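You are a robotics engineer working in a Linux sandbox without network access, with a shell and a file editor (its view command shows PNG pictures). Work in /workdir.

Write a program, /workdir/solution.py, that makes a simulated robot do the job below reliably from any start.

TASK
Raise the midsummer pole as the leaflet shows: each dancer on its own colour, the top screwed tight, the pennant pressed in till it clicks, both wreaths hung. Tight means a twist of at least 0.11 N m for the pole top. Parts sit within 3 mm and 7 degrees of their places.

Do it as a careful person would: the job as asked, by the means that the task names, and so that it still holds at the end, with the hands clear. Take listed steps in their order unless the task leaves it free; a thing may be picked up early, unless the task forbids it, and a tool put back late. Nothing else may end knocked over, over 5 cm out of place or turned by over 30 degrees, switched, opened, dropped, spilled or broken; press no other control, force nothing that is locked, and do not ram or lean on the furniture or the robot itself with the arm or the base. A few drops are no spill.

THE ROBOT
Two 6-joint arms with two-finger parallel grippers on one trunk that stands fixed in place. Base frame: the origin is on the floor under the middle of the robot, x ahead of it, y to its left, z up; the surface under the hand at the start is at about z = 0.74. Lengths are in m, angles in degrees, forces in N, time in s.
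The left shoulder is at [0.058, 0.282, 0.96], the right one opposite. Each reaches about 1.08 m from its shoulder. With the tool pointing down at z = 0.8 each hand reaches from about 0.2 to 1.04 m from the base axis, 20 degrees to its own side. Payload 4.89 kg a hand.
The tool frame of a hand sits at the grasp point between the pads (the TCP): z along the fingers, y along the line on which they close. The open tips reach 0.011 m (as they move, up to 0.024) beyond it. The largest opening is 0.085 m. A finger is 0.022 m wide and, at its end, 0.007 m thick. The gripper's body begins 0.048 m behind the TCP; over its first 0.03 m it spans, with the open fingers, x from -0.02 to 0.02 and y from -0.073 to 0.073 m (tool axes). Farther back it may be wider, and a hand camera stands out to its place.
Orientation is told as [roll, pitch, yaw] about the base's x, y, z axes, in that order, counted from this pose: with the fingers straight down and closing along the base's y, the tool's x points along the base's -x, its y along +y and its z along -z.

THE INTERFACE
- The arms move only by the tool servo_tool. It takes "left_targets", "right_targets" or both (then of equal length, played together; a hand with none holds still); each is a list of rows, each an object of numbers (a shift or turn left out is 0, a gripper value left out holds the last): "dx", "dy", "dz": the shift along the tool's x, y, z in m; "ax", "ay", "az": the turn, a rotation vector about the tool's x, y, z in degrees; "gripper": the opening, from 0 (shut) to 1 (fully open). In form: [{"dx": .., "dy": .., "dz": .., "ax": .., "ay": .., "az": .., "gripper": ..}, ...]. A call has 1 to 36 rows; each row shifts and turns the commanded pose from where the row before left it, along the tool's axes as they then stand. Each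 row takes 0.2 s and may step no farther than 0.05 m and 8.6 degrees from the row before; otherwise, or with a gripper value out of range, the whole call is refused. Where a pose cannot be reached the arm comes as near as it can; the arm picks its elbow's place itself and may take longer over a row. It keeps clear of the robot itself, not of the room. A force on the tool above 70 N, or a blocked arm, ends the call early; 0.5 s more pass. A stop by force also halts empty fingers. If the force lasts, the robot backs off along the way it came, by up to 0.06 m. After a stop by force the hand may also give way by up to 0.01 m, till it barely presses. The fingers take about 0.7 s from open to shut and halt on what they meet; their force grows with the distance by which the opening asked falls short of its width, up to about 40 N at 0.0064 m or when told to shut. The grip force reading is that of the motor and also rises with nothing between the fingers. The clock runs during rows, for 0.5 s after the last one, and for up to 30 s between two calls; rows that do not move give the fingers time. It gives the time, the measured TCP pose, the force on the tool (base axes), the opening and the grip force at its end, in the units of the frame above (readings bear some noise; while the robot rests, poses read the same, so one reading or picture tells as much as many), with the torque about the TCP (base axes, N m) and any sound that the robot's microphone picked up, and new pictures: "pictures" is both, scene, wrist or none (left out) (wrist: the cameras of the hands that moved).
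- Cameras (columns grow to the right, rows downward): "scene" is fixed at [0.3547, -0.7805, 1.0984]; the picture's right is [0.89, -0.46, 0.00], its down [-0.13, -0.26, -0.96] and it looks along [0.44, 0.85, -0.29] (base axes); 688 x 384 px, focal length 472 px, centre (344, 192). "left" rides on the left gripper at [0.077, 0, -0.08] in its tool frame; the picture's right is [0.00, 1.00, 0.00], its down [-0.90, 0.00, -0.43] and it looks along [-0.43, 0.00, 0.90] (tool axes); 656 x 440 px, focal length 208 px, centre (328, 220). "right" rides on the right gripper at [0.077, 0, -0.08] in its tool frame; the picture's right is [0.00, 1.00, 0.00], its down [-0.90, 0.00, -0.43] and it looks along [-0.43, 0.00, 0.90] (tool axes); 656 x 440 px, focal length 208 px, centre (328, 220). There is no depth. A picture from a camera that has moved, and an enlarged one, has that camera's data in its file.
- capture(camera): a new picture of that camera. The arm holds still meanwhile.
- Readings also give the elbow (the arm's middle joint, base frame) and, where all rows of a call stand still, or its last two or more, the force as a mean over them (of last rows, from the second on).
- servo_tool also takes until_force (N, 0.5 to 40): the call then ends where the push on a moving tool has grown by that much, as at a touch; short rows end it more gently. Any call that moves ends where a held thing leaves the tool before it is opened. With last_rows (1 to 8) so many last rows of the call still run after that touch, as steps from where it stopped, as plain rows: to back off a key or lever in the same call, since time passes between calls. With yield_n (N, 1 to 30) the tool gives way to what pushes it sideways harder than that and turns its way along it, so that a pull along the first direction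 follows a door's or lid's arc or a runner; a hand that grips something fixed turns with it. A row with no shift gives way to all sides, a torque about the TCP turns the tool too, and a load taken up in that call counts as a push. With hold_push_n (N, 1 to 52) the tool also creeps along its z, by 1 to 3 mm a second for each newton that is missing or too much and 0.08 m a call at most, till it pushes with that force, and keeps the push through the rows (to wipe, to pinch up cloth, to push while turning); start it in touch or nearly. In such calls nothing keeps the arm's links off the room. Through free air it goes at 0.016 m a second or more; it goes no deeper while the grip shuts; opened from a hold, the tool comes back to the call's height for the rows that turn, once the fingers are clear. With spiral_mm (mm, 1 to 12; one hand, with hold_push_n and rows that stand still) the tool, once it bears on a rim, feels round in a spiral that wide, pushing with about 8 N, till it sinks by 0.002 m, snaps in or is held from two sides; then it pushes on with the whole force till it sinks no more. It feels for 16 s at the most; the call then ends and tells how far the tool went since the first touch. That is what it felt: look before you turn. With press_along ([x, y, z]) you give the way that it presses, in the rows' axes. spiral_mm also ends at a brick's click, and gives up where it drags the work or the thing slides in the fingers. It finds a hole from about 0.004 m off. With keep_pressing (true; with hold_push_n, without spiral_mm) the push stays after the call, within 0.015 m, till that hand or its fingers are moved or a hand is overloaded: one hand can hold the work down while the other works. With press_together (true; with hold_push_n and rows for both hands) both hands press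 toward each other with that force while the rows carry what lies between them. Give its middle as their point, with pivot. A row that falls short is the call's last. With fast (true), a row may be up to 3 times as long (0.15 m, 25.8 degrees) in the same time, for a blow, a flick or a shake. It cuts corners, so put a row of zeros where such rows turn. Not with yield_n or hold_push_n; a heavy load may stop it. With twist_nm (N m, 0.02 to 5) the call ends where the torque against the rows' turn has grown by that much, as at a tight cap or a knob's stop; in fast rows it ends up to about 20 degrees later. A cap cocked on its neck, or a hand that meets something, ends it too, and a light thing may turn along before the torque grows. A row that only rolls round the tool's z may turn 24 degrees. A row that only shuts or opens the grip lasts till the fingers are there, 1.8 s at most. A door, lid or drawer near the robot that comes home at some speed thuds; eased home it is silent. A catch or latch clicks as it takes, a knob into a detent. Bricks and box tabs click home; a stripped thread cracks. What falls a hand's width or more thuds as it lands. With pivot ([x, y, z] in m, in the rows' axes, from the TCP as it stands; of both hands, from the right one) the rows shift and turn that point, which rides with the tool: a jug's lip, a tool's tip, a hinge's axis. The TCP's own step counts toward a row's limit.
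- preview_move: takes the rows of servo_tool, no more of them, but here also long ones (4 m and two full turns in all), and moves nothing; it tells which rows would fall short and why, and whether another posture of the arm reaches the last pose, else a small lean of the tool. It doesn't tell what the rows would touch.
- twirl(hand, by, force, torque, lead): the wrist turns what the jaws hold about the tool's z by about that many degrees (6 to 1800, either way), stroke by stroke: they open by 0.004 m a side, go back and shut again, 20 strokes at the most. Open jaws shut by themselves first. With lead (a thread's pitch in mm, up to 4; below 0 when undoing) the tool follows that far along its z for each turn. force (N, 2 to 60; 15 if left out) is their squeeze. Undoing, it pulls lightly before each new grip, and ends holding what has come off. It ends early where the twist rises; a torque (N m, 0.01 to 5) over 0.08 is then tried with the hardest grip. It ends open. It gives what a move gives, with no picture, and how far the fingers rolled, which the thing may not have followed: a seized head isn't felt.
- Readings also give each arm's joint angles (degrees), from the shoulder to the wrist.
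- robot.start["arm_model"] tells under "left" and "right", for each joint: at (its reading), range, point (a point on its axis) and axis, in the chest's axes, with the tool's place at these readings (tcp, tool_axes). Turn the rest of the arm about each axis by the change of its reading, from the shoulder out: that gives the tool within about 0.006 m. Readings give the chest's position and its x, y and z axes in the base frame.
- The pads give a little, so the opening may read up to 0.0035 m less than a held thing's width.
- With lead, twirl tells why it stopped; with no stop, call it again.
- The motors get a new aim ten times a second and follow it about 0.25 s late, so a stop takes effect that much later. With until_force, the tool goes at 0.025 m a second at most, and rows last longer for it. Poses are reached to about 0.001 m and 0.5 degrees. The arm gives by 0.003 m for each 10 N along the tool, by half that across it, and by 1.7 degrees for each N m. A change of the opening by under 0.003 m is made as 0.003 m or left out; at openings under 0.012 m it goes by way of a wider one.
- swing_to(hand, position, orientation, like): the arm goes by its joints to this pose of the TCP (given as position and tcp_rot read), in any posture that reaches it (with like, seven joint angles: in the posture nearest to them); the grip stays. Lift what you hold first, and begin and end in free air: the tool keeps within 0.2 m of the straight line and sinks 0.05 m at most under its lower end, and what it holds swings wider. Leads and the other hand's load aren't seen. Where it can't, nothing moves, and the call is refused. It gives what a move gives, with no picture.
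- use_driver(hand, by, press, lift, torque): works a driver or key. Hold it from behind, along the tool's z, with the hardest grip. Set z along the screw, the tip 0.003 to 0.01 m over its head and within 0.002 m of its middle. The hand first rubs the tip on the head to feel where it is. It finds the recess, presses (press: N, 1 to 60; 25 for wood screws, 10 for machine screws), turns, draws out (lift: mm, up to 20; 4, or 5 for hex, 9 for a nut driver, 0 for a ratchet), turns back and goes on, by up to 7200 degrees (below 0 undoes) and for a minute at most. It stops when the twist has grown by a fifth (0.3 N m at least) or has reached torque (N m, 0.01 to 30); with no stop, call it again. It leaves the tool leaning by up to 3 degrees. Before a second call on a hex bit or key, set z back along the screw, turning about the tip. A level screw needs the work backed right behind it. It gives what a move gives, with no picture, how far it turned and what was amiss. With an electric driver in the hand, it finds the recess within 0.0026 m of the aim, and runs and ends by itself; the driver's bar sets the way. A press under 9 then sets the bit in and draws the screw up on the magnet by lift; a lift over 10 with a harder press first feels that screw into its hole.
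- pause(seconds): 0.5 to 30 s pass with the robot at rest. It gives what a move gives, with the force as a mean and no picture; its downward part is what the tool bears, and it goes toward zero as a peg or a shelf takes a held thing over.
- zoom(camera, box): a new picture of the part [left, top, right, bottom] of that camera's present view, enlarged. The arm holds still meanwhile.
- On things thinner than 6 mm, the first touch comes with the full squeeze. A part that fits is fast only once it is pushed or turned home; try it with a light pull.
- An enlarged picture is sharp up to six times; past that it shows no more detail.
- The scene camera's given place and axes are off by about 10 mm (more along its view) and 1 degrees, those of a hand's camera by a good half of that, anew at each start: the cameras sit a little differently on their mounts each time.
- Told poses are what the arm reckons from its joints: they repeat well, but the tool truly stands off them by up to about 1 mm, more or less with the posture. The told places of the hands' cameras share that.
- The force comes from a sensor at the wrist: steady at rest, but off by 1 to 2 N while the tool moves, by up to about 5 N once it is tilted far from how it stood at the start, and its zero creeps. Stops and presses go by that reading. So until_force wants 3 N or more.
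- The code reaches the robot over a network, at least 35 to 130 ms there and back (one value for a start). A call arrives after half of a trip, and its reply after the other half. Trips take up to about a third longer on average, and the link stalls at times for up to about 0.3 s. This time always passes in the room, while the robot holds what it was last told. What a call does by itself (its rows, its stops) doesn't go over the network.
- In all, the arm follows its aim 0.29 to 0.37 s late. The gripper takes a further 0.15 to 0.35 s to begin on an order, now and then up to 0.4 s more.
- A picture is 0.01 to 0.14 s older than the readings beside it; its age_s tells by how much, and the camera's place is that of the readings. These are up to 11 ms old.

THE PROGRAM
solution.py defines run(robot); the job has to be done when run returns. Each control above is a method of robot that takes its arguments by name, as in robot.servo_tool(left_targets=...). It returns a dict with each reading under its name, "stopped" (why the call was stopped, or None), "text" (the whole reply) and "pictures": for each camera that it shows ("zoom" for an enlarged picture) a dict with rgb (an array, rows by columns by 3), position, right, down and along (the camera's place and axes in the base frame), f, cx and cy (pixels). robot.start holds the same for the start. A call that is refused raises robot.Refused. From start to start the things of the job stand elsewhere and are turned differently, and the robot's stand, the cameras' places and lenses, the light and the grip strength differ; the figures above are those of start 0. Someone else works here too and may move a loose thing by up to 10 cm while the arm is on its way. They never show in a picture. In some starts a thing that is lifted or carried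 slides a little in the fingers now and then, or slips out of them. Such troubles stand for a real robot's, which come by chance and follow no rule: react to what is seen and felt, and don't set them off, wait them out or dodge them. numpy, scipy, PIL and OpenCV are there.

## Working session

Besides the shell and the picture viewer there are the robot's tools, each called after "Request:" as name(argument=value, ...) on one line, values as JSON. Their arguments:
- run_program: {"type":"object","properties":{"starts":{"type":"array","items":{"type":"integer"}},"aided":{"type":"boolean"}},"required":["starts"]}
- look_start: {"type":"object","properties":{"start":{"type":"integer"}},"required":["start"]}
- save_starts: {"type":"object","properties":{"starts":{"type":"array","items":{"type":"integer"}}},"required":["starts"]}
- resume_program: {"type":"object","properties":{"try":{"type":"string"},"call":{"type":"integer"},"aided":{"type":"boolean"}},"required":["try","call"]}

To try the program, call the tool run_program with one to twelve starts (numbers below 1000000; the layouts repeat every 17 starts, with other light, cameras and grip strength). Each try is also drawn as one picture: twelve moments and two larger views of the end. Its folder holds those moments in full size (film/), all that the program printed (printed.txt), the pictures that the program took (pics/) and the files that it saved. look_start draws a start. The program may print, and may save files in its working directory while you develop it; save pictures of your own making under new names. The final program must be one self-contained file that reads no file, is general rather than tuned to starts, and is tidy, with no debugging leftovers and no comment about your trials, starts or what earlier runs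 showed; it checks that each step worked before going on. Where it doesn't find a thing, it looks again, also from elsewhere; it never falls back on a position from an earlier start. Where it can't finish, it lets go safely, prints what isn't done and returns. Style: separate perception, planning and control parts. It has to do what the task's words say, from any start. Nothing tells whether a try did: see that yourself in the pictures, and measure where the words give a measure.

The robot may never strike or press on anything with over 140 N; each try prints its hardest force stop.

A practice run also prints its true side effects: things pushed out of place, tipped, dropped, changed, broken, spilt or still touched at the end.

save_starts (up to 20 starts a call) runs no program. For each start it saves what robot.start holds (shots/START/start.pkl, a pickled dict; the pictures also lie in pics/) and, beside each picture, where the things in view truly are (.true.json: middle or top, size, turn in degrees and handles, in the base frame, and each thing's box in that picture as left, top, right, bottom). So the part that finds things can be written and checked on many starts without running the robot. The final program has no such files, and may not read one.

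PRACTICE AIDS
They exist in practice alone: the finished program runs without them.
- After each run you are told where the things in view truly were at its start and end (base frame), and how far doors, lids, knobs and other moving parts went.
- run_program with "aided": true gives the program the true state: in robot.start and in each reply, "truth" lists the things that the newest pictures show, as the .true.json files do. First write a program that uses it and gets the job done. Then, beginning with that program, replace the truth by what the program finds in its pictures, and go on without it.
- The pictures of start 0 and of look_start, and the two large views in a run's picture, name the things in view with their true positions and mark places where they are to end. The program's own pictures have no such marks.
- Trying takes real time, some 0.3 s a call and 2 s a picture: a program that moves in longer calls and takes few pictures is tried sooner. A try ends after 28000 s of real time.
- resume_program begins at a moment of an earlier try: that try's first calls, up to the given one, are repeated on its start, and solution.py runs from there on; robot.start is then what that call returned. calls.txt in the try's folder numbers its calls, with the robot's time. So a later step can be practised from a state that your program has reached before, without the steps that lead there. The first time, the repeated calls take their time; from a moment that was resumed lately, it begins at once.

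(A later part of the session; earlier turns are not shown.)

```bash
cd /workdir && ls && wc -l src/* && cat src/a_geometry.py src/b_mesh.py
```

```text
dev.py
ds.py
kin.py
lv.py
mont.py
pics
runs
shots
solution.py
src
start0
t1.py
t10.py
t11.py
t2.py
t3.py
t4.py
t5.py
t6.py
t7.py
t8.py
t9.py
tmp
truth.py
x1.py
x2.py
xb.sh
xlib.py
xsee.py
   98 src/a_geometry.py
   96 src/b_mesh.py
  110 src/c_parts.py
  370 src/d_vision.py
  674 total
"""Raises the midsummer pole: dancers, pole, crossbar, top, pennant, wreaths."""
import itertools

import cv2
import numpy as np
from scipy.optimize import least_squares
from scipy.spatial import cKDTree
from scipy.spatial.transform import Rotation

# =============================================================================
# GEOMETRY: poses are 4 x 4 matrices, lengths in m, angles in degrees
# =============================================================================
MM = 0.001
X, Y, Z = np.eye(3)
DOWN = np.diag([-1.0, 1.0, -1.0])       # tool axes at roll = pitch = yaw = 0


def norm(v):
    return float(np.linalg.norm(v))


def unit(v):
    return np.asarray(v, float) / max(norm(v), 1e-12)


def wrap(angle, period=360.0):
    return (angle + period / 2) % period - period / 2


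def heading(v):
    return float(np.degrees(np.arctan2(v[1], v[0])))


def level(angle):
    """The level unit vector with that heading."""
    return np.array([np.cos(np.radians(angle)), np.sin(np.radians(angle)), 0.0])


def angle_between(a, b):
    return float(np.degrees(np.arccos(np.clip(unit(a) @ unit(b), -1, 1))))


def turn(axis, angle=1.0):
    """Rotation matrix of the rotation vector axis * angle."""
    return Rotation.from_rotvec(np.asarray(axis, float) * np.radians(angle)).as_matrix()


def turn_vector(rot):
    return np.degrees(Rotation.from_matrix(rot).as_rotvec())


def turn_onto(a, b):
    """The least rotation that takes direction a to direction b."""
    return turn(unit(np.cross(a, b)), angle_between(a, b))


def pose(place=(0, 0, 0), rot=None):
    out = np.eye(4)
    out[:3, 3] = place
    if rot is not None:
        out[:3, :3] = rot
    return out


def inverse(frame):
    return pose(-frame[:3, :3].T @ frame[:3, 3], frame[:3, :3].T)


def apply(frame, points):
    return np.asarray(points, float) @ frame[:3, :3].T + frame[:3, 3]


def shifted(frame, shift):
    """The pose moved by a shift given in base axes."""
    return pose(frame[:3, 3] + shift, frame[:3, :3])


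def turned(frame, rot, centre):
    """The pose turned about a point; rot and centre are in base axes."""
    return pose(centre + rot @ (frame[:3, 3] - centre), rot @ frame[:3, :3])


def gap(a, b):
    """Distance and angle between two poses."""
    return norm(a[:3, 3] - b[:3, 3]), norm(turn_vector(a[:3, :3].T @ b[:3, :3]))


def axes_from(z, y):
    """Right-handed axes with this z, and a y as near to the given one as may be."""
    z = unit(z)
    x = unit(np.cross(y, z))
    return np.column_stack([x, np.cross(z, x), z])


def tool_axes(yaw, lean=0.0):
    """Tool pointing down, leaning away from its camera's side by lean."""
    return turn(Z, yaw) @ turn(Y, -lean) @ DOWN


# =============================================================================
# MODELS: the parts as coloured triangle meshes (drawn in mm)
# =============================================================================
PAINTS = ("green", "leaf", "wood", "brass", "dark", "skin", "red", "blue", "yellow", "purple", "white",
          "brown", "slate", "hidden")
PAINT = {name: index for index, name in enumerate(PAINTS)}


def skin_over(rings, paints, closed=True):
    """Triangles between successive rings of points; one paint for each band."""
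    rings = np.asarray(rings, float)
    count = rings.shape[1]
    here = np.arange(count if closed else count - 1)
    ahead = (here + 1) % count
    faces, colours = [], []
    for band in range(len(rings) - 1):
        low, high = band * count, (band + 1) * count
        faces += [np.c_[low + here, low + ahead, high + ahead], np.c_[low + here, high + ahead, high + here]]
        colours += [PAINT[paints if isinstance(paints, str) else paints[band]]] * (2 * len(here))
    return rings.reshape(-1, 3), np.vstack(faces), np.array(colours)


def lathe(profile, paints, sides=24):
    """Solid of revolution about z; the profile lists (radius, height) from below."""
    angles = np.arange(sides) * 2 * np.pi / sides
    return skin_over([np.c_[r * np.cos(angles), r * np.sin(angles), np.full(sides, z)] for r, z in profile], paints)


def block(profile, paints):
    """Solid of rectangular section; the profile lists (half length, half width, height)."""
    return skin_over([[(a, b, z), (-a, b, z), (-a, -b, z), (a, -b, z)] for a, b, z in profile], paints)


def box(half_length, half_width, low, high, paint):
    return block([(0, 0, low), (half_length, half_width, low), (half_length, half_width, high), (0, 0, high)], paint)


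def torus(radius, tube, paint, sides=24, facets=8):
    angles = np.arange(facets + 1) * 2 * np.pi / facets
    return lathe(zip(radius + tube * np.cos(angles), tube * np.sin(angles)), paint, sides)


def garland(start, end, tube, turns):
    """Two cords wound about z, from one (radius, height) to another."""
    rings = []
    for t in np.linspace(0, 1, 12 * turns + 1):
        radius, height = np.array(start) * (1 - t) + np.array(end) * t
        out = level(360 * turns * t)
        along = unit(np.cross(Z, out) * 2 * np.pi * radius * turns + Z * (end[1] - start[1]))
        across = np.cross(along, out)
        rings.append([radius * out + Z * height + tube * way for way in (0.8 * out, across, -0.8 * out, -across)])
    return [placed(skin_over(rings, "leaf"), rot=turn(Z, side)) for side in (0, 180)]


def placed(piece, place=(0, 0, 0), rot=None):
    return apply(pose(place, rot), piece[0]), piece[1], piece[2]


class Model:
    """A mesh with its edges, and points spread over its surface."""

    def __init__(self, *pieces):
        points, faces, paints = [], [], []
        for piece_points, piece_faces, piece_paints in pieces:
            _, first, same = np.unique(np.round(piece_points, 5) + 0.0, axis=0, return_index=True, return_inverse=True)
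            order = np.argsort(first)
            merged = np.argsort(order)[same.ravel()][piece_faces]
            whole = (merged != np.roll(merged, 1, axis=1)).all(axis=1)
            faces.append(merged[whole] + sum(map(len, points)))
            paints.append(piece_paints[whole])
            points.append(piece_points[first[order]] * MM)
        self.points, self.faces, self.paints = np.vstack(points), np.vstack(faces), np.concatenate(paints)
        corners = self.points[self.faces]
        normals = np.cross(corners[:, 1] - corners[:, 0], corners[:, 2] - corners[:, 0])
        self.areas = np.linalg.norm(normals, axis=1) / 2
        self.normals = normals / np.maximum(2 * self.areas, 1e-15)[:, None]
        self.middles = corners.mean(axis=1)
        self.centre = (self.points.min(axis=0) + self.points.max(axis=0)) / 2
        self.radius = np.linalg.norm(self.points - self.centre, axis=1).max()
        sharing = {}
        for index, face in enumerate(self.faces):
            for a, b in zip(face, np.roll(face, 1)):
                sharing.setdefault((min(a, b), max(a, b)), []).append(index)
        self.edges = np.array(list(sharing))
        self.edge_faces = np.array([(pair[0], pair[-1]) for pair in sharing.values()])
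        self.spots, self.spot_faces = self.spread(700)

    def spread(self, count):
        """Points spread evenly over the surface, and the faces they lie on."""
        steps = (np.arange(count) + 0.5) / count
        faces = np.searchsorted(np.cumsum(self.areas) / self.areas.sum(), steps)
        u, v = np.sqrt((np.arange(count) * 0.754877) % 1), (np.arange(count) * 0.569840) % 1
        weights = np.c_[1 - u, u * (1 - v), u * v]
        return np.einsum("nk,nkd->nd", weights, self.points[self.faces[faces]]), faces
```

```bash
cd /workdir && cat src/c_parts.py src/d_vision.py
```

```text
COLOURS = ("purple", "red", "blue", "yellow", "white")      # in their order round the foot
PEG_RING, PEG_ANGLES, FOOT_TOP, PEG_TOP = 0.053, (18, 90, 162, 234, 306), 0.022, 0.032
TENON, SHOULDER, STUD_TOP = 0.0175, 0.1675, 0.1915          # heights on the pole
BAR_THICK, PIN_START, PIN_END = 0.012, 0.065, 0.0847
TOP_HEIGHT = 0.0546
MAST = 0.064
EYE = 0.0353                                                # from a wreath's middle to its eyelet's


def foot_model():
    pieces = [lathe([(0, 0), (75, 0), (75, 19.8), (72.8, 22), (0, 22)], "green", 48),
              block([(8.1, 5.1, 22.05), (0, 0, 22.05)], "dark")]
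    for colour, angle in zip(COLOURS, PEG_ANGLES):
        place = PEG_RING / MM * level(angle)
        pieces.append(placed(lathe([(15.05, 22.1), (0, 22.1)], colour, 32), place))
        pieces.append(placed(lathe([(4.2, 22), (4.2, 31), (3, 32.2), (0, 32.2)], "hidden", 8), place))
    return Model(*pieces)


def dancer_model(colour):
    profile = [(0, 0), (11.9, 0), (11.3, 17), (11.15, 19.85), (9.6, 29.7), (5.6, 34.8), (8.65, 38.8), (8.65, 46.3),
               (4, 52.1), (0, 52.1)]
    return Model(lathe(profile, [colour, colour, "dark", colour, colour] + ["skin"] * 4),
                 placed(torus(8, 1.35, "leaf", 16, 4), (0, 0, 48.55)))


def pole_model():
    return Model(block([(0, 0, 0), (7, 4, 0), (7.8, 4.8, 1), (7.8, 4.8, 17.5)], "wood"),
                 lathe([(0, 17.5), (10.5, 17.5), (9.5, 167.5), (0, 167.5)], "wood"),
                 box(6.4, 3.9, 167.5, 177.6, "wood"),
                 lathe([(2.75, 177.6), (2.75, 190.3), (1.8, 191.5), (0, 191.5)], "brass", 12),
                 *garland((10.7, 21.3), (9.85, 163.2), 1.65, 4))


def crossbar_model():
    pin = lathe([(2.85, 65), (2.85, 78), (4, 82.4), (2.5, 84.7), (0, 84.7)], "brass", 12)
    wood = block([(0, 0, 0), (6.85, 4.3, 0), (63.9, 9, 0), (64.9, 10, 1), (64.9, 10, 11), (63.9, 9, 12),
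                  (6.85, 4.3, 12), (0, 0, 12)], ["dark"] + ["green"] * 5 + ["dark"])
    return Model(wood, placed(pin, (0, 0, 6), turn(Y, 90)), placed(pin, (0, 0, 6), turn(Y, -90)))


def top_model():
    profile = [(0, 0), (3, 0), (13, 0), (13, 19.7), (8.6, 26.1), (8.6, 42.7), (10.4, 44.7), (10.4, 53.1), (8.9, 54.6),
               (3.2, 54.6), (0, 54.6)]
    return Model(lathe(profile, ["dark"] + ["wood"] * 4 + ["brass"] * 4 + ["dark"]),
                 *garland((9.2, 25.7), (9, 40.7), 1.75, 1))


def cloth(corners, paint):
    """A flat piece, 2 mm thick, in the x-z plane."""
    middle = np.mean(corners, axis=0)
    rings = [[(x, y, z) for x, z in ring] for ring, y in
             (([middle] * 4, 1), (corners, 1), (corners, -1), ([middle] * 4, -1))]
    return skin_over(rings, paint)


def pennant_model():
    return Model(lathe([(0, 0), (3, 0), (3, 56.8), (4, 60.9), (2.4, 64), (0, 64)], "white", 12),
                 cloth([(3, 28.5), (52, 41), (52, 42.3), (3, 42.3)], "yellow"),
                 cloth([(3, 42.3), (52, 42.3), (52, 43.6), (3, 57)], "blue"))


def wreath_model():
    """The ring lies in the x-z plane; the eyelet is up, and its bore runs along x."""
    eyelet = lathe([(6.6, -4), (8.2, -4), (8.2, 4), (6.6, 4), (6.6, -4)], "brass", 20)
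    pieces = [placed(torus(23.05, 5, "leaf", 16, 8), rot=turn(X, 90)), placed(eyelet, (0, 0, EYE / MM), turn(Y, 90))]
    for index, side in itertools.product(range(8), (90, -90)):
        flower = lathe([(0, 4.1), (3.7, 5.1), (0, 6.1)], "white" if index % 2 else "yellow", 8)
        pieces.append(placed(flower, turn(Y, 45 * index) @ (23.05 * Z), turn(X, side)))
    return Model(*pieces)


def rack_model():
    return Model(box(64, 22, 0, 24, "brown"))


def stand_model():
    pin = lathe([(3, 50), (3, 65), (4, 68), (0, 70)], "brass", 8)
    return Model(box(30, 22, 0, 10, "brown"), box(8, 8, 10, 107, "brown"), box(50, 8, 107, 119, "brown"),
                 placed(pin, (0, 0, 113), turn(Y, 90)), placed(pin, (0, 0, 113), turn(Y, -90)))


def feeder_model():
    return Model(box(60, 54, 0, 74, "slate"), placed(box(38, 57, 74.5, 75.5, "white"), (0, -28, 0)))


def leaflet_model():
    """The leaning sheet with its large green figures; y points away from the reader."""
    pieces = [placed(box(210, 150, -2, 0, "white"), (0, 150, 0))]
    for x, y, wide, high in ((139, 68, 40, 40), (-160, 194, 36, 21), (20, 33, 30, 16)):
        points, faces, paints = lathe([(1, 0.2), (0, 0.2)], "green")
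        pieces.append((points * (wide, high, 1) + (x, y, 0), faces, paints))
    return Model(*[placed(piece, rot=turn(X, 63)) for piece in pieces])


def tip_reach(width):
    """How far the finger tips stand out beyond the TCP at that opening."""
    return np.sqrt(0.057 ** 2 - (width / 2 - 0.005) ** 2) - 0.0325


def fingers_model(width):
    """What the hand puts in its own camera's way (tool frame)."""
    half, tip = width / 2 / MM, tip_reach(width) / MM
    pieces = [box(20, 45, -110, -47, "hidden")]
    for side in (1, -1):
        pieces.append(placed(box(11, 6.5, tip - 37, tip, "hidden"), (0, side * (half + 6.5), 0)))
        pieces.append(placed(box(16, 17, -90, tip - 35, "hidden"), (0, side * (half + 17), 0)))
    return Model(*pieces)


# =============================================================================
# PERCEPTION: pictures, colours, and the fitting of models to pictures
# =============================================================================
# Each paint as (log red/green, log blue/green, log brightness) against the table top, and its spread.
SHADES = np.array([
    [(-0.45, -0.30, -0.70), (0.13, 0.17, 0.55)],    # green
    [(-0.55, -0.25, -1.00), (0.16, 0.20, 0.55)],    # leaf
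    [(0.09, -0.15, -0.10), (0.07, 0.12, 0.35)],     # wood
    [(0.22, -0.85, -0.35), (0.16, 0.38, 0.55)],     # brass
    [(-0.20, -0.10, -2.10), (0.35, 0.35, 0.55)],    # dark
    [(0.20, -0.10, -0.10), (0.09, 0.13, 0.35)],     # skin
    [(1.10, 0.00, -0.65), (0.30, 0.25, 0.45)],      # red
    [(-0.60, 0.68, -0.70), (0.25, 0.20, 0.45)],     # blue
    [(0.17, -1.10, -0.20), (0.12, 0.38, 0.35)],     # yellow
    [(0.33, 0.78, -0.65), (0.18, 0.22, 0.45)],      # purple
    [(-0.03, 0.07, 0.00), (0.06, 0.08, 0.32)],      # white
    [(0.42, -0.35, -0.50), (0.13, 0.20, 0.45)],     # brown
    [(-0.20, 0.35, -1.20), (0.15, 0.20, 0.55)],     # slate
    [(0.00, 0.00, -9.00), (0.10, 0.10, 0.10)],      # hidden
])


def shade_of(rgb):
    """Colours that are already divided by the table's colour, as shades."""
    logs = np.log(np.maximum(rgb, 0) + 0.04)
    bright = np.log(np.maximum(rgb.mean(axis=-1), 0) + 0.04)
    return np.stack([logs[..., 0] - logs[..., 1], logs[..., 2] - logs[..., 1], bright], axis=-1)


def likeness(shade, paint):
    """From 0 to 1: how well a shade goes with a paint (an index, or an array of them)."""
    miss = ((shade - SHADES[paint, 0]) / SHADES[paint, 1]) ** 2
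    return np.exp(-0.5 * np.maximum(miss.sum(axis=-1) - 2.0, 0))


def tint_of(rgb):
    """How a colour stands out from the table top and its shadows; strong colours are toned down."""
    tint = shade_of(rgb)
    tint[..., 2] = 0.35 * np.minimum(tint[..., 2] + 0.25, 0)
    return tint / np.sqrt(np.linalg.norm(tint, axis=-1, keepdims=True) + 0.15)


def paint_colours(paints):
    """The colours of paints against the table top; -1 is the table itself."""
    shade = np.where(np.asarray(paints)[..., None] < 0, 0.0, SHADES[paints, 0])
    rgb = np.exp(shade[..., [0, 2, 1]] * [1, 0, 1])
    return np.maximum(rgb / rgb.mean(axis=-1, keepdims=True) * np.exp(shade[..., 2:]) - 0.04, 0)


class View:
    """A picture with the pose of the camera that took it."""

    def __init__(self, picture, camera, table_colour):
        self.rgb = np.asarray(picture["rgb"], np.float32)[..., :3] / np.asarray(table_colour, np.float32)
        self.f = picture["f"]
        self.middle = np.array([picture["cx"], picture["cy"]])
        self.size = np.array(self.rgb.shape[1::-1])
        self.camera = camera
        self.screens = []           # (model, pose) of things that may hide what is sought
        self.blurred, self.tints, self.explained = {}, None, 0

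    @property
    def eye(self):
        return self.camera[:3, 3]

    def project(self, points):
        """Pixels and depths of points in the base frame."""
        local = (np.asarray(points) - self.eye) @ self.camera[:3, :3]
        return self.f * local[..., :2] / np.maximum(local[..., 2:], 1e-3) + self.middle, local[..., 2]

    def rays(self, pixels):
        flat = (np.asarray(pixels, float) - self.middle) / self.f
        return np.concatenate([flat, np.ones_like(flat[..., :1])], axis=-1) @ self.camera[:3, :3].T

    def on_level(self, pixels, height):
        """Where the rays through pixels meet a level plane."""
        rays = self.rays(pixels)
        return self.eye + rays * ((height - self.eye[2]) / np.minimum(rays[..., 2:], -1e-3))

    def within(self, pixels, margin=1.0):
        return ((pixels > margin) & (pixels < self.size - margin)).all(axis=-1)

    def colours(self, pixels, blur=0.0):
        blur = round(blur * 2) / 2
        if blur not in self.blurred:
            self.blurred[blur] = cv2.GaussianBlur(self.rgb, (0, 0), blur) if blur else self.rgb
        image = self.blurred[blur]
        spot = np.clip(pixels - 0.5, 0, self.size - 1.001)
        col, row = spot[..., 0].astype(int), spot[..., 1].astype(int)
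        u, v = (spot[..., 0] - col)[..., None], (spot[..., 1] - row)[..., None]
        return ((image[row, col] * (1 - u) + image[row, col + 1] * u) * (1 - v)
                + (image[row + 1, col] * (1 - u) + image[row + 1, col + 1] * u) * v)


def cast(view, things, pixels):
    """Depth and paint of the nearest of the posed models at each pixel (inf and -1 where there is none)."""
    depths, paints = np.full(len(pixels), np.inf), np.full(len(pixels), -1)
    for model, frame in things:
        spots, depth = view.project(apply(frame, model.points))
        if not len(pixels) or (spots.min(axis=0) > pixels.max(axis=0)).any() or (spots.max(axis=0) < pixels.min(axis=0)).any():
            continue
        facing = ((apply(inverse(frame), view.eye) - model.middles) * model.normals).sum(axis=1) > 0
        shown = np.flatnonzero(facing & (depth[model.faces] > 0.004).all(axis=1))
        corners = spots[model.faces[shown]]
        low, high = corners.min(axis=1), corners.max(axis=1)
        u, v = pixels[:, :1], pixels[:, 1:]
        pixel, face = np.nonzero((u >= low[:, 0]) & (u <= high[:, 0]) & (v >= low[:, 1]) & (v <= high[:, 1]))
        to = corners[face] - pixels[pixel, None]
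        ahead, behind = np.roll(to, -1, axis=1), np.roll(to, 1, axis=1)
        shares = ahead[..., 0] * behind[..., 1] - ahead[..., 1] * behind[..., 0]
        total = shares.sum(axis=1, keepdims=True)
        shares = shares / np.where(np.abs(total) < 1e-9, np.nan, total)
        hit = (shares >= -1e-6).all(axis=1)
        pixel, face = pixel[hit], shown[face[hit]]
        found = 1 / (shares[hit] / depth[model.faces[face]]).sum(axis=1)
        nearer = np.flatnonzero(found < depths[pixel])
        nearer = nearer[np.argsort(-found[nearer])]
        depths[pixel[nearer]], paints[pixel[nearer]] = found[nearer], model.paints[face[nearer]]
    return depths, paints


def outline(view, model, frame, count=260):
    """Visible points on the model's outlines and colour borders.

    Gives the points (model frame), their pixels, the outward normals there and the paints within and without."""
    facing = ((apply(inverse(frame), view.eye) - model.middles) * model.normals).sum(axis=1) > 0
    one, other = model.edge_faces.T
    border = facing[one] & facing[other] & ((model.paints[one] != model.paints[other]) | (one == other))
    edges = np.flatnonzero((facing[one] != facing[other]) | border)
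    ends = model.points[model.edges[edges]]
    spots, _ = view.project(apply(frame, ends))
    along = spots[:, 1] - spots[:, 0]
    lengths = np.linalg.norm(along, axis=1) * view.within(spots, -0.5 * view.size.max()).any(axis=1) + 1e-9
    count = int(np.clip(lengths.sum() / 2, 1, count))
    marks = (np.arange(count) + 0.5) / count * lengths.sum()
    which = np.searchsorted(np.cumsum(lengths), marks)
    share = 1 - (np.cumsum(lengths)[which] - marks) / lengths[which]
    points = ends[which, 0] + share[:, None] * (ends[which, 1] - ends[which, 0])
    pixels, depths = view.project(apply(frame, points))
    normals = along[which, ::-1] * [1, -1] / lengths[which, None]
    step = 0.00035 * view.f / np.maximum(depths, 0.01)[:, None] * normals
    hits, paints = cast(view, [(model, frame)], np.vstack([pixels - step, pixels + step]))
    hits, paints = hits.reshape(2, -1), paints.reshape(2, -1)
    flip = np.abs(hits[1] - depths) < np.abs(hits[0] - depths)
    normals[flip] *= -1
    inner, outer = np.where(flip, paints[::-1], paints)
    good = (inner != outer) & (inner >= 0) & (hits.min(axis=0) > depths - 0.004) & view.within(pixels, 3)
    good &= (inner != PAINT["hidden"]) & (outer != PAINT["hidden"]) & (depths > 0.02)
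    if view.screens:
        around = np.vstack([pixels + 0.0015 * view.f / np.maximum(depths, 0.01)[:, None] * way
                            for way in ((1, 0), (-1, 0), (0, 1), (0, -1))])
        good &= cast(view, view.screens, around)[0].reshape(4, -1).min(axis=0) > depths + 0.004
    return points[good], pixels[good], normals[good], inner[good], outer[good]


def find_edges(view, pixels, normals, inner, outer, reach):
    """Seeks, along each normal, the step between the two paints. Gives offsets (px) and their merits."""
    stride = max(0.5, reach / 12)
    side = 5 if stride < 0.75 else 3
    count = int(np.ceil(reach / stride)) + side
    offsets = np.arange(-count, count + 1) * stride
    spots = pixels[:, None] + offsets[None, :, None] * normals[:, None]
    tangents = (normals[:, ::-1] * [1, -1])[:, None] * max(1.0, stride)
    profile = sum(view.colours(spots + way * tangents, 0.5 * stride if stride > 1 else 0) for way in (-1, 0, 1)) / 3
    windows = np.lib.stride_tricks.sliding_window_view(profile, 2 * side + 1, axis=1)
    before, after = windows[..., :side // 2 + 1].mean(axis=-1), windows[..., -(side // 2 + 1):].mean(axis=-1)
    shade_in, shade_out = shade_of(before), shade_of(after)
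    contrast = np.linalg.norm((shade_in - shade_out) * [2.5, 2.5, 1.0], axis=-1)
    across = unit_rows(before - after)
    slope = ((windows[..., side - 1] - windows[..., side + 1]) * across).sum(axis=-1)
    merit = likeness(shade_in, inner[:, None]) * (1.3 - likeness(shade_out, inner[:, None]))
    merit *= np.where(outer[:, None] < 0, 1.0, likeness(shade_out, outer[:, None]))
    merit *= contrast / (contrast + 0.35) * view.within(spots[:, side:-side])
    centres = offsets[side:-side]
    sharp = np.sqrt(np.clip(slope / np.maximum(np.linalg.norm(before - after, axis=-1), 0.08), 0, 1))
    best = np.argmax(merit * sharp * np.exp(-0.5 * (centres / reach) ** 2), axis=1)
    rows = np.arange(len(best))
    fall = -np.diff(np.einsum("nck,nc->nk", windows[rows, best], across[rows, best]), axis=1)
    fall = np.maximum(fall - 0.3 * fall.max(axis=1, keepdims=True), 0) + 1e-9
    fine = (fall * (np.arange(2 * side) - side + 0.5)).sum(axis=1) / fall.sum(axis=1) * stride
    return centres[best] + fine, merit[rows, best]


def unit_rows(vectors):
    return vectors / np.maximum(np.linalg.norm(vectors, axis=-1, keepdims=True), 1e-9)


def match(view, model, frame, reach):
    """Model points, the edge pixels found for them within reach (m), normals and merits."""
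    points, pixels, normals, inner, outer = outline(view, model, frame)
    if not len(points):
        return points, pixels, normals, np.zeros(0)
    scale = view.f / max(view.project(apply(frame, points))[1].mean(), 0.02)
    offsets, merits = find_edges(view, pixels, normals, inner, outer, max(1.5, reach * scale))
    return points, pixels + offsets[:, None] * normals, normals, np.where(merits > 0.08, merits, 0)


class Fit:
    """A model's pose, the share of its outline that was found in place, and how much the pictures resemble it."""

    def __init__(self, frame, support, score):
        self.frame, self.support, self.score = frame, support, score


def fit(views, model, frame, spread, reaches=(0.006, 0.003, 0.0015, 0.0008, 0.0005), axes=np.eye(3), pivot=None,
        spin=0.0):
    """Fits the model's pose to the views.

    spread says how far the pose may be off: three shifts (m) and three turns (degrees) along axes, about pivot.
    spin is a further turn about the model's own z."""
    pivot = apply(frame, model.centre) if pivot is None else pivot
    spread = np.maximum(np.r_[spread[:3], np.radians(spread[3:]), np.radians(spin)], 1e-7)
    change, now, support = np.zeros(7), frame, 0.0
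    for reach in reaches:
        matches = [(view, *match(view, model, now, reach)) for view in views]
        if sum(np.count_nonzero(found[-1]) for found in matches) < 8:
            return Fit(now, 0.0, 0.0)
        for _ in range(4):
            slopes, misses, merits, slack = [], [], [], []
            for view, points, edges, normals, merit in matches:
                world = apply(now, points)
                pixels, depths = view.project(world)
                pull = np.c_[normals, -(normals * (pixels - view.middle)).sum(axis=1) / view.f] @ view.camera[:3, :3].T
                slopes.append(np.c_[pull @ axes, np.cross(world - pivot - axes @ change[:3], pull) @ axes,
                                    np.cross(world - now[:3, 3], pull) @ now[:3, 2]])
                misses.append(((edges - pixels) * normals).sum(axis=1) * depths / view.f)
                merits.append(merit)
                slack.append(np.maximum(0.4 * reach, 0.5 * depths / view.f))
            slopes, misses, merits, slack = map(np.concatenate, (slopes, misses, merits, slack))
            weights = merits / (1 + (misses / slack) ** 2) ** 2 / (2 * slack) ** 2
            normal = slopes.T @ (slopes * weights[:, None]) + np.diag(spread ** -2)
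            change += np.linalg.solve(normal, slopes.T @ (weights * misses) - change / spread ** 2)
            now = shifted(turned(frame, turn(np.degrees(axes @ change[3:6])), pivot), axes @ change[:3])
            now = now @ pose(rot=turn(Z, np.degrees(change[6])))
        support = np.mean((merits > 0) & (np.abs(misses) < np.maximum(1.6 * slack, 0.0004)))
    return Fit(now, float(support), resemblance(views, model, now))


def resemblance(views, model, frame):
    """Up to 1: how well the model explains what stands out from the known things; nan if it is out of sight."""
    agree = total = seen = 0.0
    for view in views:
        pixels, depths = view.project(apply(frame, model.points))
        if depths.min() < 0.02:
            continue
        scale = view.f / depths.mean()
        low, high = np.clip([pixels.min(axis=0) - 0.005 * scale, pixels.max(axis=0) + 0.005 * scale], 0, view.size)
        step = max(0.001 * scale, 1.0, np.sqrt(np.prod(high - low) / 4000))
        grid = np.stack(np.meshgrid(*(np.arange(a, b, step) for a, b in zip(low, high))), axis=-1)
        if min(grid.shape[:2]) < 4:
            continue
        depth, paint, other_depth, other_paint = (out.reshape(grid.shape[:2]) for things in ([(model, frame)], view.screens)
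                                                  for out in cast(view, things, grid.reshape(-1, 2)))
        shows = depth < other_depth + 0.001
        shows &= np.isfinite(depth)
        both = np.where(shows, paint, other_paint)
        margin = np.ones((2 * int(0.003 * scale / step + 1) + 1,) * 2)
        used = (cv2.dilate(shows.astype(np.uint8), margin) > 0) & (shows | ~np.isfinite(depth))
        used &= cv2.dilate((both == PAINT["hidden"]).astype(np.uint8), np.ones((3, 3))) == 0
        drawn, known = (tint_of(cv2.GaussianBlur(paint_colours(paints), (0, 0), max(0.7, 1.2 / step)))
                        for paints in (both, np.where(shows & (other_paint == PAINT["hidden"]), -1, other_paint)))
        drawn, shown = (drawn - known)[used], (tint_of(view.colours(grid, min(0.6 * step, 4))) - known)[used]
        area = (step / scale) ** 2
        agree += 2 * area * (drawn * shown).sum()
        total += area * (drawn ** 2 + shown ** 2).sum()
        seen = max(seen, area * (used & shows).sum())
    return agree / total if seen > 0.04 * model.areas.sum() else np.nan


def blank_known(view):
    """Works out the view's tints, and blanks them where they are those of the known things."""
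    if view.tints is None:
        view.tints = tint_of(cv2.GaussianBlur(view.rgb, (0, 0), 0.7))
    for model, frame in view.screens[view.explained:]:
        pixels = view.project(apply(frame, model.points))[0]
        low, high = np.clip([pixels.min(axis=0) - 3, pixels.max(axis=0) + 3], 0, view.size).astype(int)
        if (high - low).min() > 3:
            grid = np.stack(np.meshgrid(*(np.arange(a, b, 2) + 1.0 for a, b in zip(low, high))), axis=-1)
            paints = np.concatenate([cast(view, [(model, frame)], part)[1] for part in
                                     np.array_split(grid.reshape(-1, 2), grid.size // 8000 + 1)]).reshape(grid.shape[:2])
            tints = view.tints[low[1]:high[1], low[0]:high[0]]
            for paint in np.unique(paints[paints >= 0]):
                where = cv2.dilate(np.kron(paints == paint, np.ones((2, 2))).astype(np.uint8), np.ones((5, 5))) > 0
                alike = tints @ unit(tint_of(paint_colours(paint))) > 0.8 * np.linalg.norm(tints, axis=-1)
                tints[where[:len(tints), :tints.shape[1]] & (alike | (paint == PAINT["hidden"]))] = 0
    view.explained = len(view.screens)


def probes(model, rest, count):
    """A few spots of each paint of a resting model, and some just off its surface: points, normals, paints."""
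    points, normals = apply(rest, model.spots), model.normals[model.spot_faces] @ rest[:3, :3].T
    paints = model.paints[model.spot_faces]
    usable = (normals[:, 2] > -0.4) & (paints != PAINT["hidden"])
    weights = np.cumsum(usable / np.sqrt(np.bincount(paints)[paints]))
    on = np.searchsorted(weights, (np.arange(count) + 0.5) / count * weights[-1])
    beside = points + 0.004 * normals
    off = np.flatnonzero(usable & (normals[:, 2] < 0.7) & (cKDTree(points).query(beside)[0] > 0.0035))
    off = off[np.linspace(0, len(off) - 1, min(count // 2, len(off))).astype(int)]
    return np.r_[points[on], beside[off]], normals[np.r_[on, off]], np.r_[paints[on], np.full(len(off), -1)]


def agreement(view, points, normals, paints, places, yaws):
    """A quick resemblance, from probes alone, for many places and yaws at once."""
    turns = Rotation.from_euler("z", yaws[:, None], degrees=True).as_matrix()
    pixels = view.project(places[:, None] + points @ turns.transpose(0, 2, 1))[0]
    facing = np.einsum("nk,nkd->nd", unit_rows(view.eye - places - points.mean(axis=0) * Z), turns) @ normals.T
    weights = np.maximum(np.where(paints < 0, 1.5 - 3 * np.abs(facing), facing), 0)
    col, row = np.moveaxis(np.clip(pixels, 0, view.size - 1).astype(int), -1, 0)
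    shown, drawn = view.tints[row, col] * view.within(pixels)[..., None], tint_of(paint_colours(paints))
    agree = np.einsum("nk,nkd,kd->n", weights, shown, drawn)
    return 2 * agree / (np.einsum("nk,nkd,nkd->n", weights, shown, shown) + weights @ (drawn ** 2).sum(axis=1) + 1e-6)


def best_by_cell(places, scores, cell, each, count):
    """Indices of the best scores, with only so many from each cell of the table."""
    cells = np.round(places[:, :2] / cell) @ [1, 1e4]
    order = np.lexsort((-scores, cells))
    order = order[np.arange(len(order)) - np.searchsorted(cells[order], cells[order]) < each]
    return order[np.argsort(-scores[order])[:count]]


def proposals(view, model, rest, key, allowed, grain):
    """Poses, with their quick scores, that put a spot of the key paint on a pixel of about that colour."""
    keyed = np.flatnonzero(model.paints[model.spot_faces] == PAINT[key])
    points = apply(rest, model.spots[keyed])
    anchor = points[np.argmax(model.normals[model.spot_faces[keyed]] @ rest[2, :3] + 20 * points[:, 2])]
    sought = tint_of(paint_colours(PAINT[key]))
    along = view.tints @ unit(sought)
    like = (along > 0.45 * norm(sought)) & (along > 0.85 * np.linalg.norm(view.tints, axis=-1))
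    ground = view.on_level(np.argwhere(like)[:, ::-1] + 0.5, anchor[2])
    ground = ground[np.unique(np.round(ground[:, :2] / grain) @ [1, 1e4], return_index=True)[1]]
    ground = ground[allowed(ground)]
    if not len(ground):
        return []
    steps = int(np.clip(1.2 * np.pi * np.linalg.norm(apply(rest, model.points)[:, :2], axis=1).max() / grain, 8, 90))
    circle = np.arange(steps) * 360 / steps
    places = (ground[:, None] - np.array([turn(Z, yaw) @ anchor for yaw in circle])).reshape(-1, 3)
    yaws = np.tile(circle, len(ground))
    for count, each, keep in ((20, 60, 2500), (160, 2, 40)):
        probed = probes(model, rest, count)
        scores = np.concatenate([agreement(view, *probed, places[at:at + 5000], yaws[at:at + 5000])
                                 for at in range(0, len(places), 5000)])
        best = best_by_cell(places, scores, 5 * grain, each, keep)
        places, yaws, scores = places[best], yaws[best], scores[best]
    return [(score, pose(place, turn(Z, yaw)) @ rest) for score, place, yaw in zip(scores, places, yaws)]


def distinct(model, entries, spacing, count):
    """The best of the (score, pose) entries, leaving out those that are close to a better one."""
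    kept, marks = [], np.zeros((0, 8, 3))
    for score, frame in sorted(entries, key=lambda entry: -entry[0]):
        mark = apply(frame, model.spots[::len(model.spots) // 8][:8])
        if len(kept) < count and (np.linalg.norm(marks - mark, axis=-1).max(axis=-1) > spacing).all():
            kept.append((score, frame))
            marks = np.vstack([marks, mark[None]])
    return kept


def search(views, model, rests, key, allowed, grain=0.003):
    """The likeliest poses, best first, of a model that rests in one of the given ways and may be turned at will."""
    for view in views:
        blank_known(view)
    entries = [entry for view, rest in itertools.product(views, rests)
               for entry in proposals(view, model, rest, key, allowed, grain)]
    entries = distinct(model, entries, grain, 400)
    places = np.array([apply(frame, model.centre) for _, frame in entries]).reshape(-1, 3)
    chosen = best_by_cell(places, np.array([score for score, _ in entries]), 15 * grain, 4, 30)
    entries = [(np.nan_to_num(resemblance(views, model, entries[index][1])), entries[index][1]) for index in chosen]
    return distinct(model, entries, 4 * grain, 8)
```

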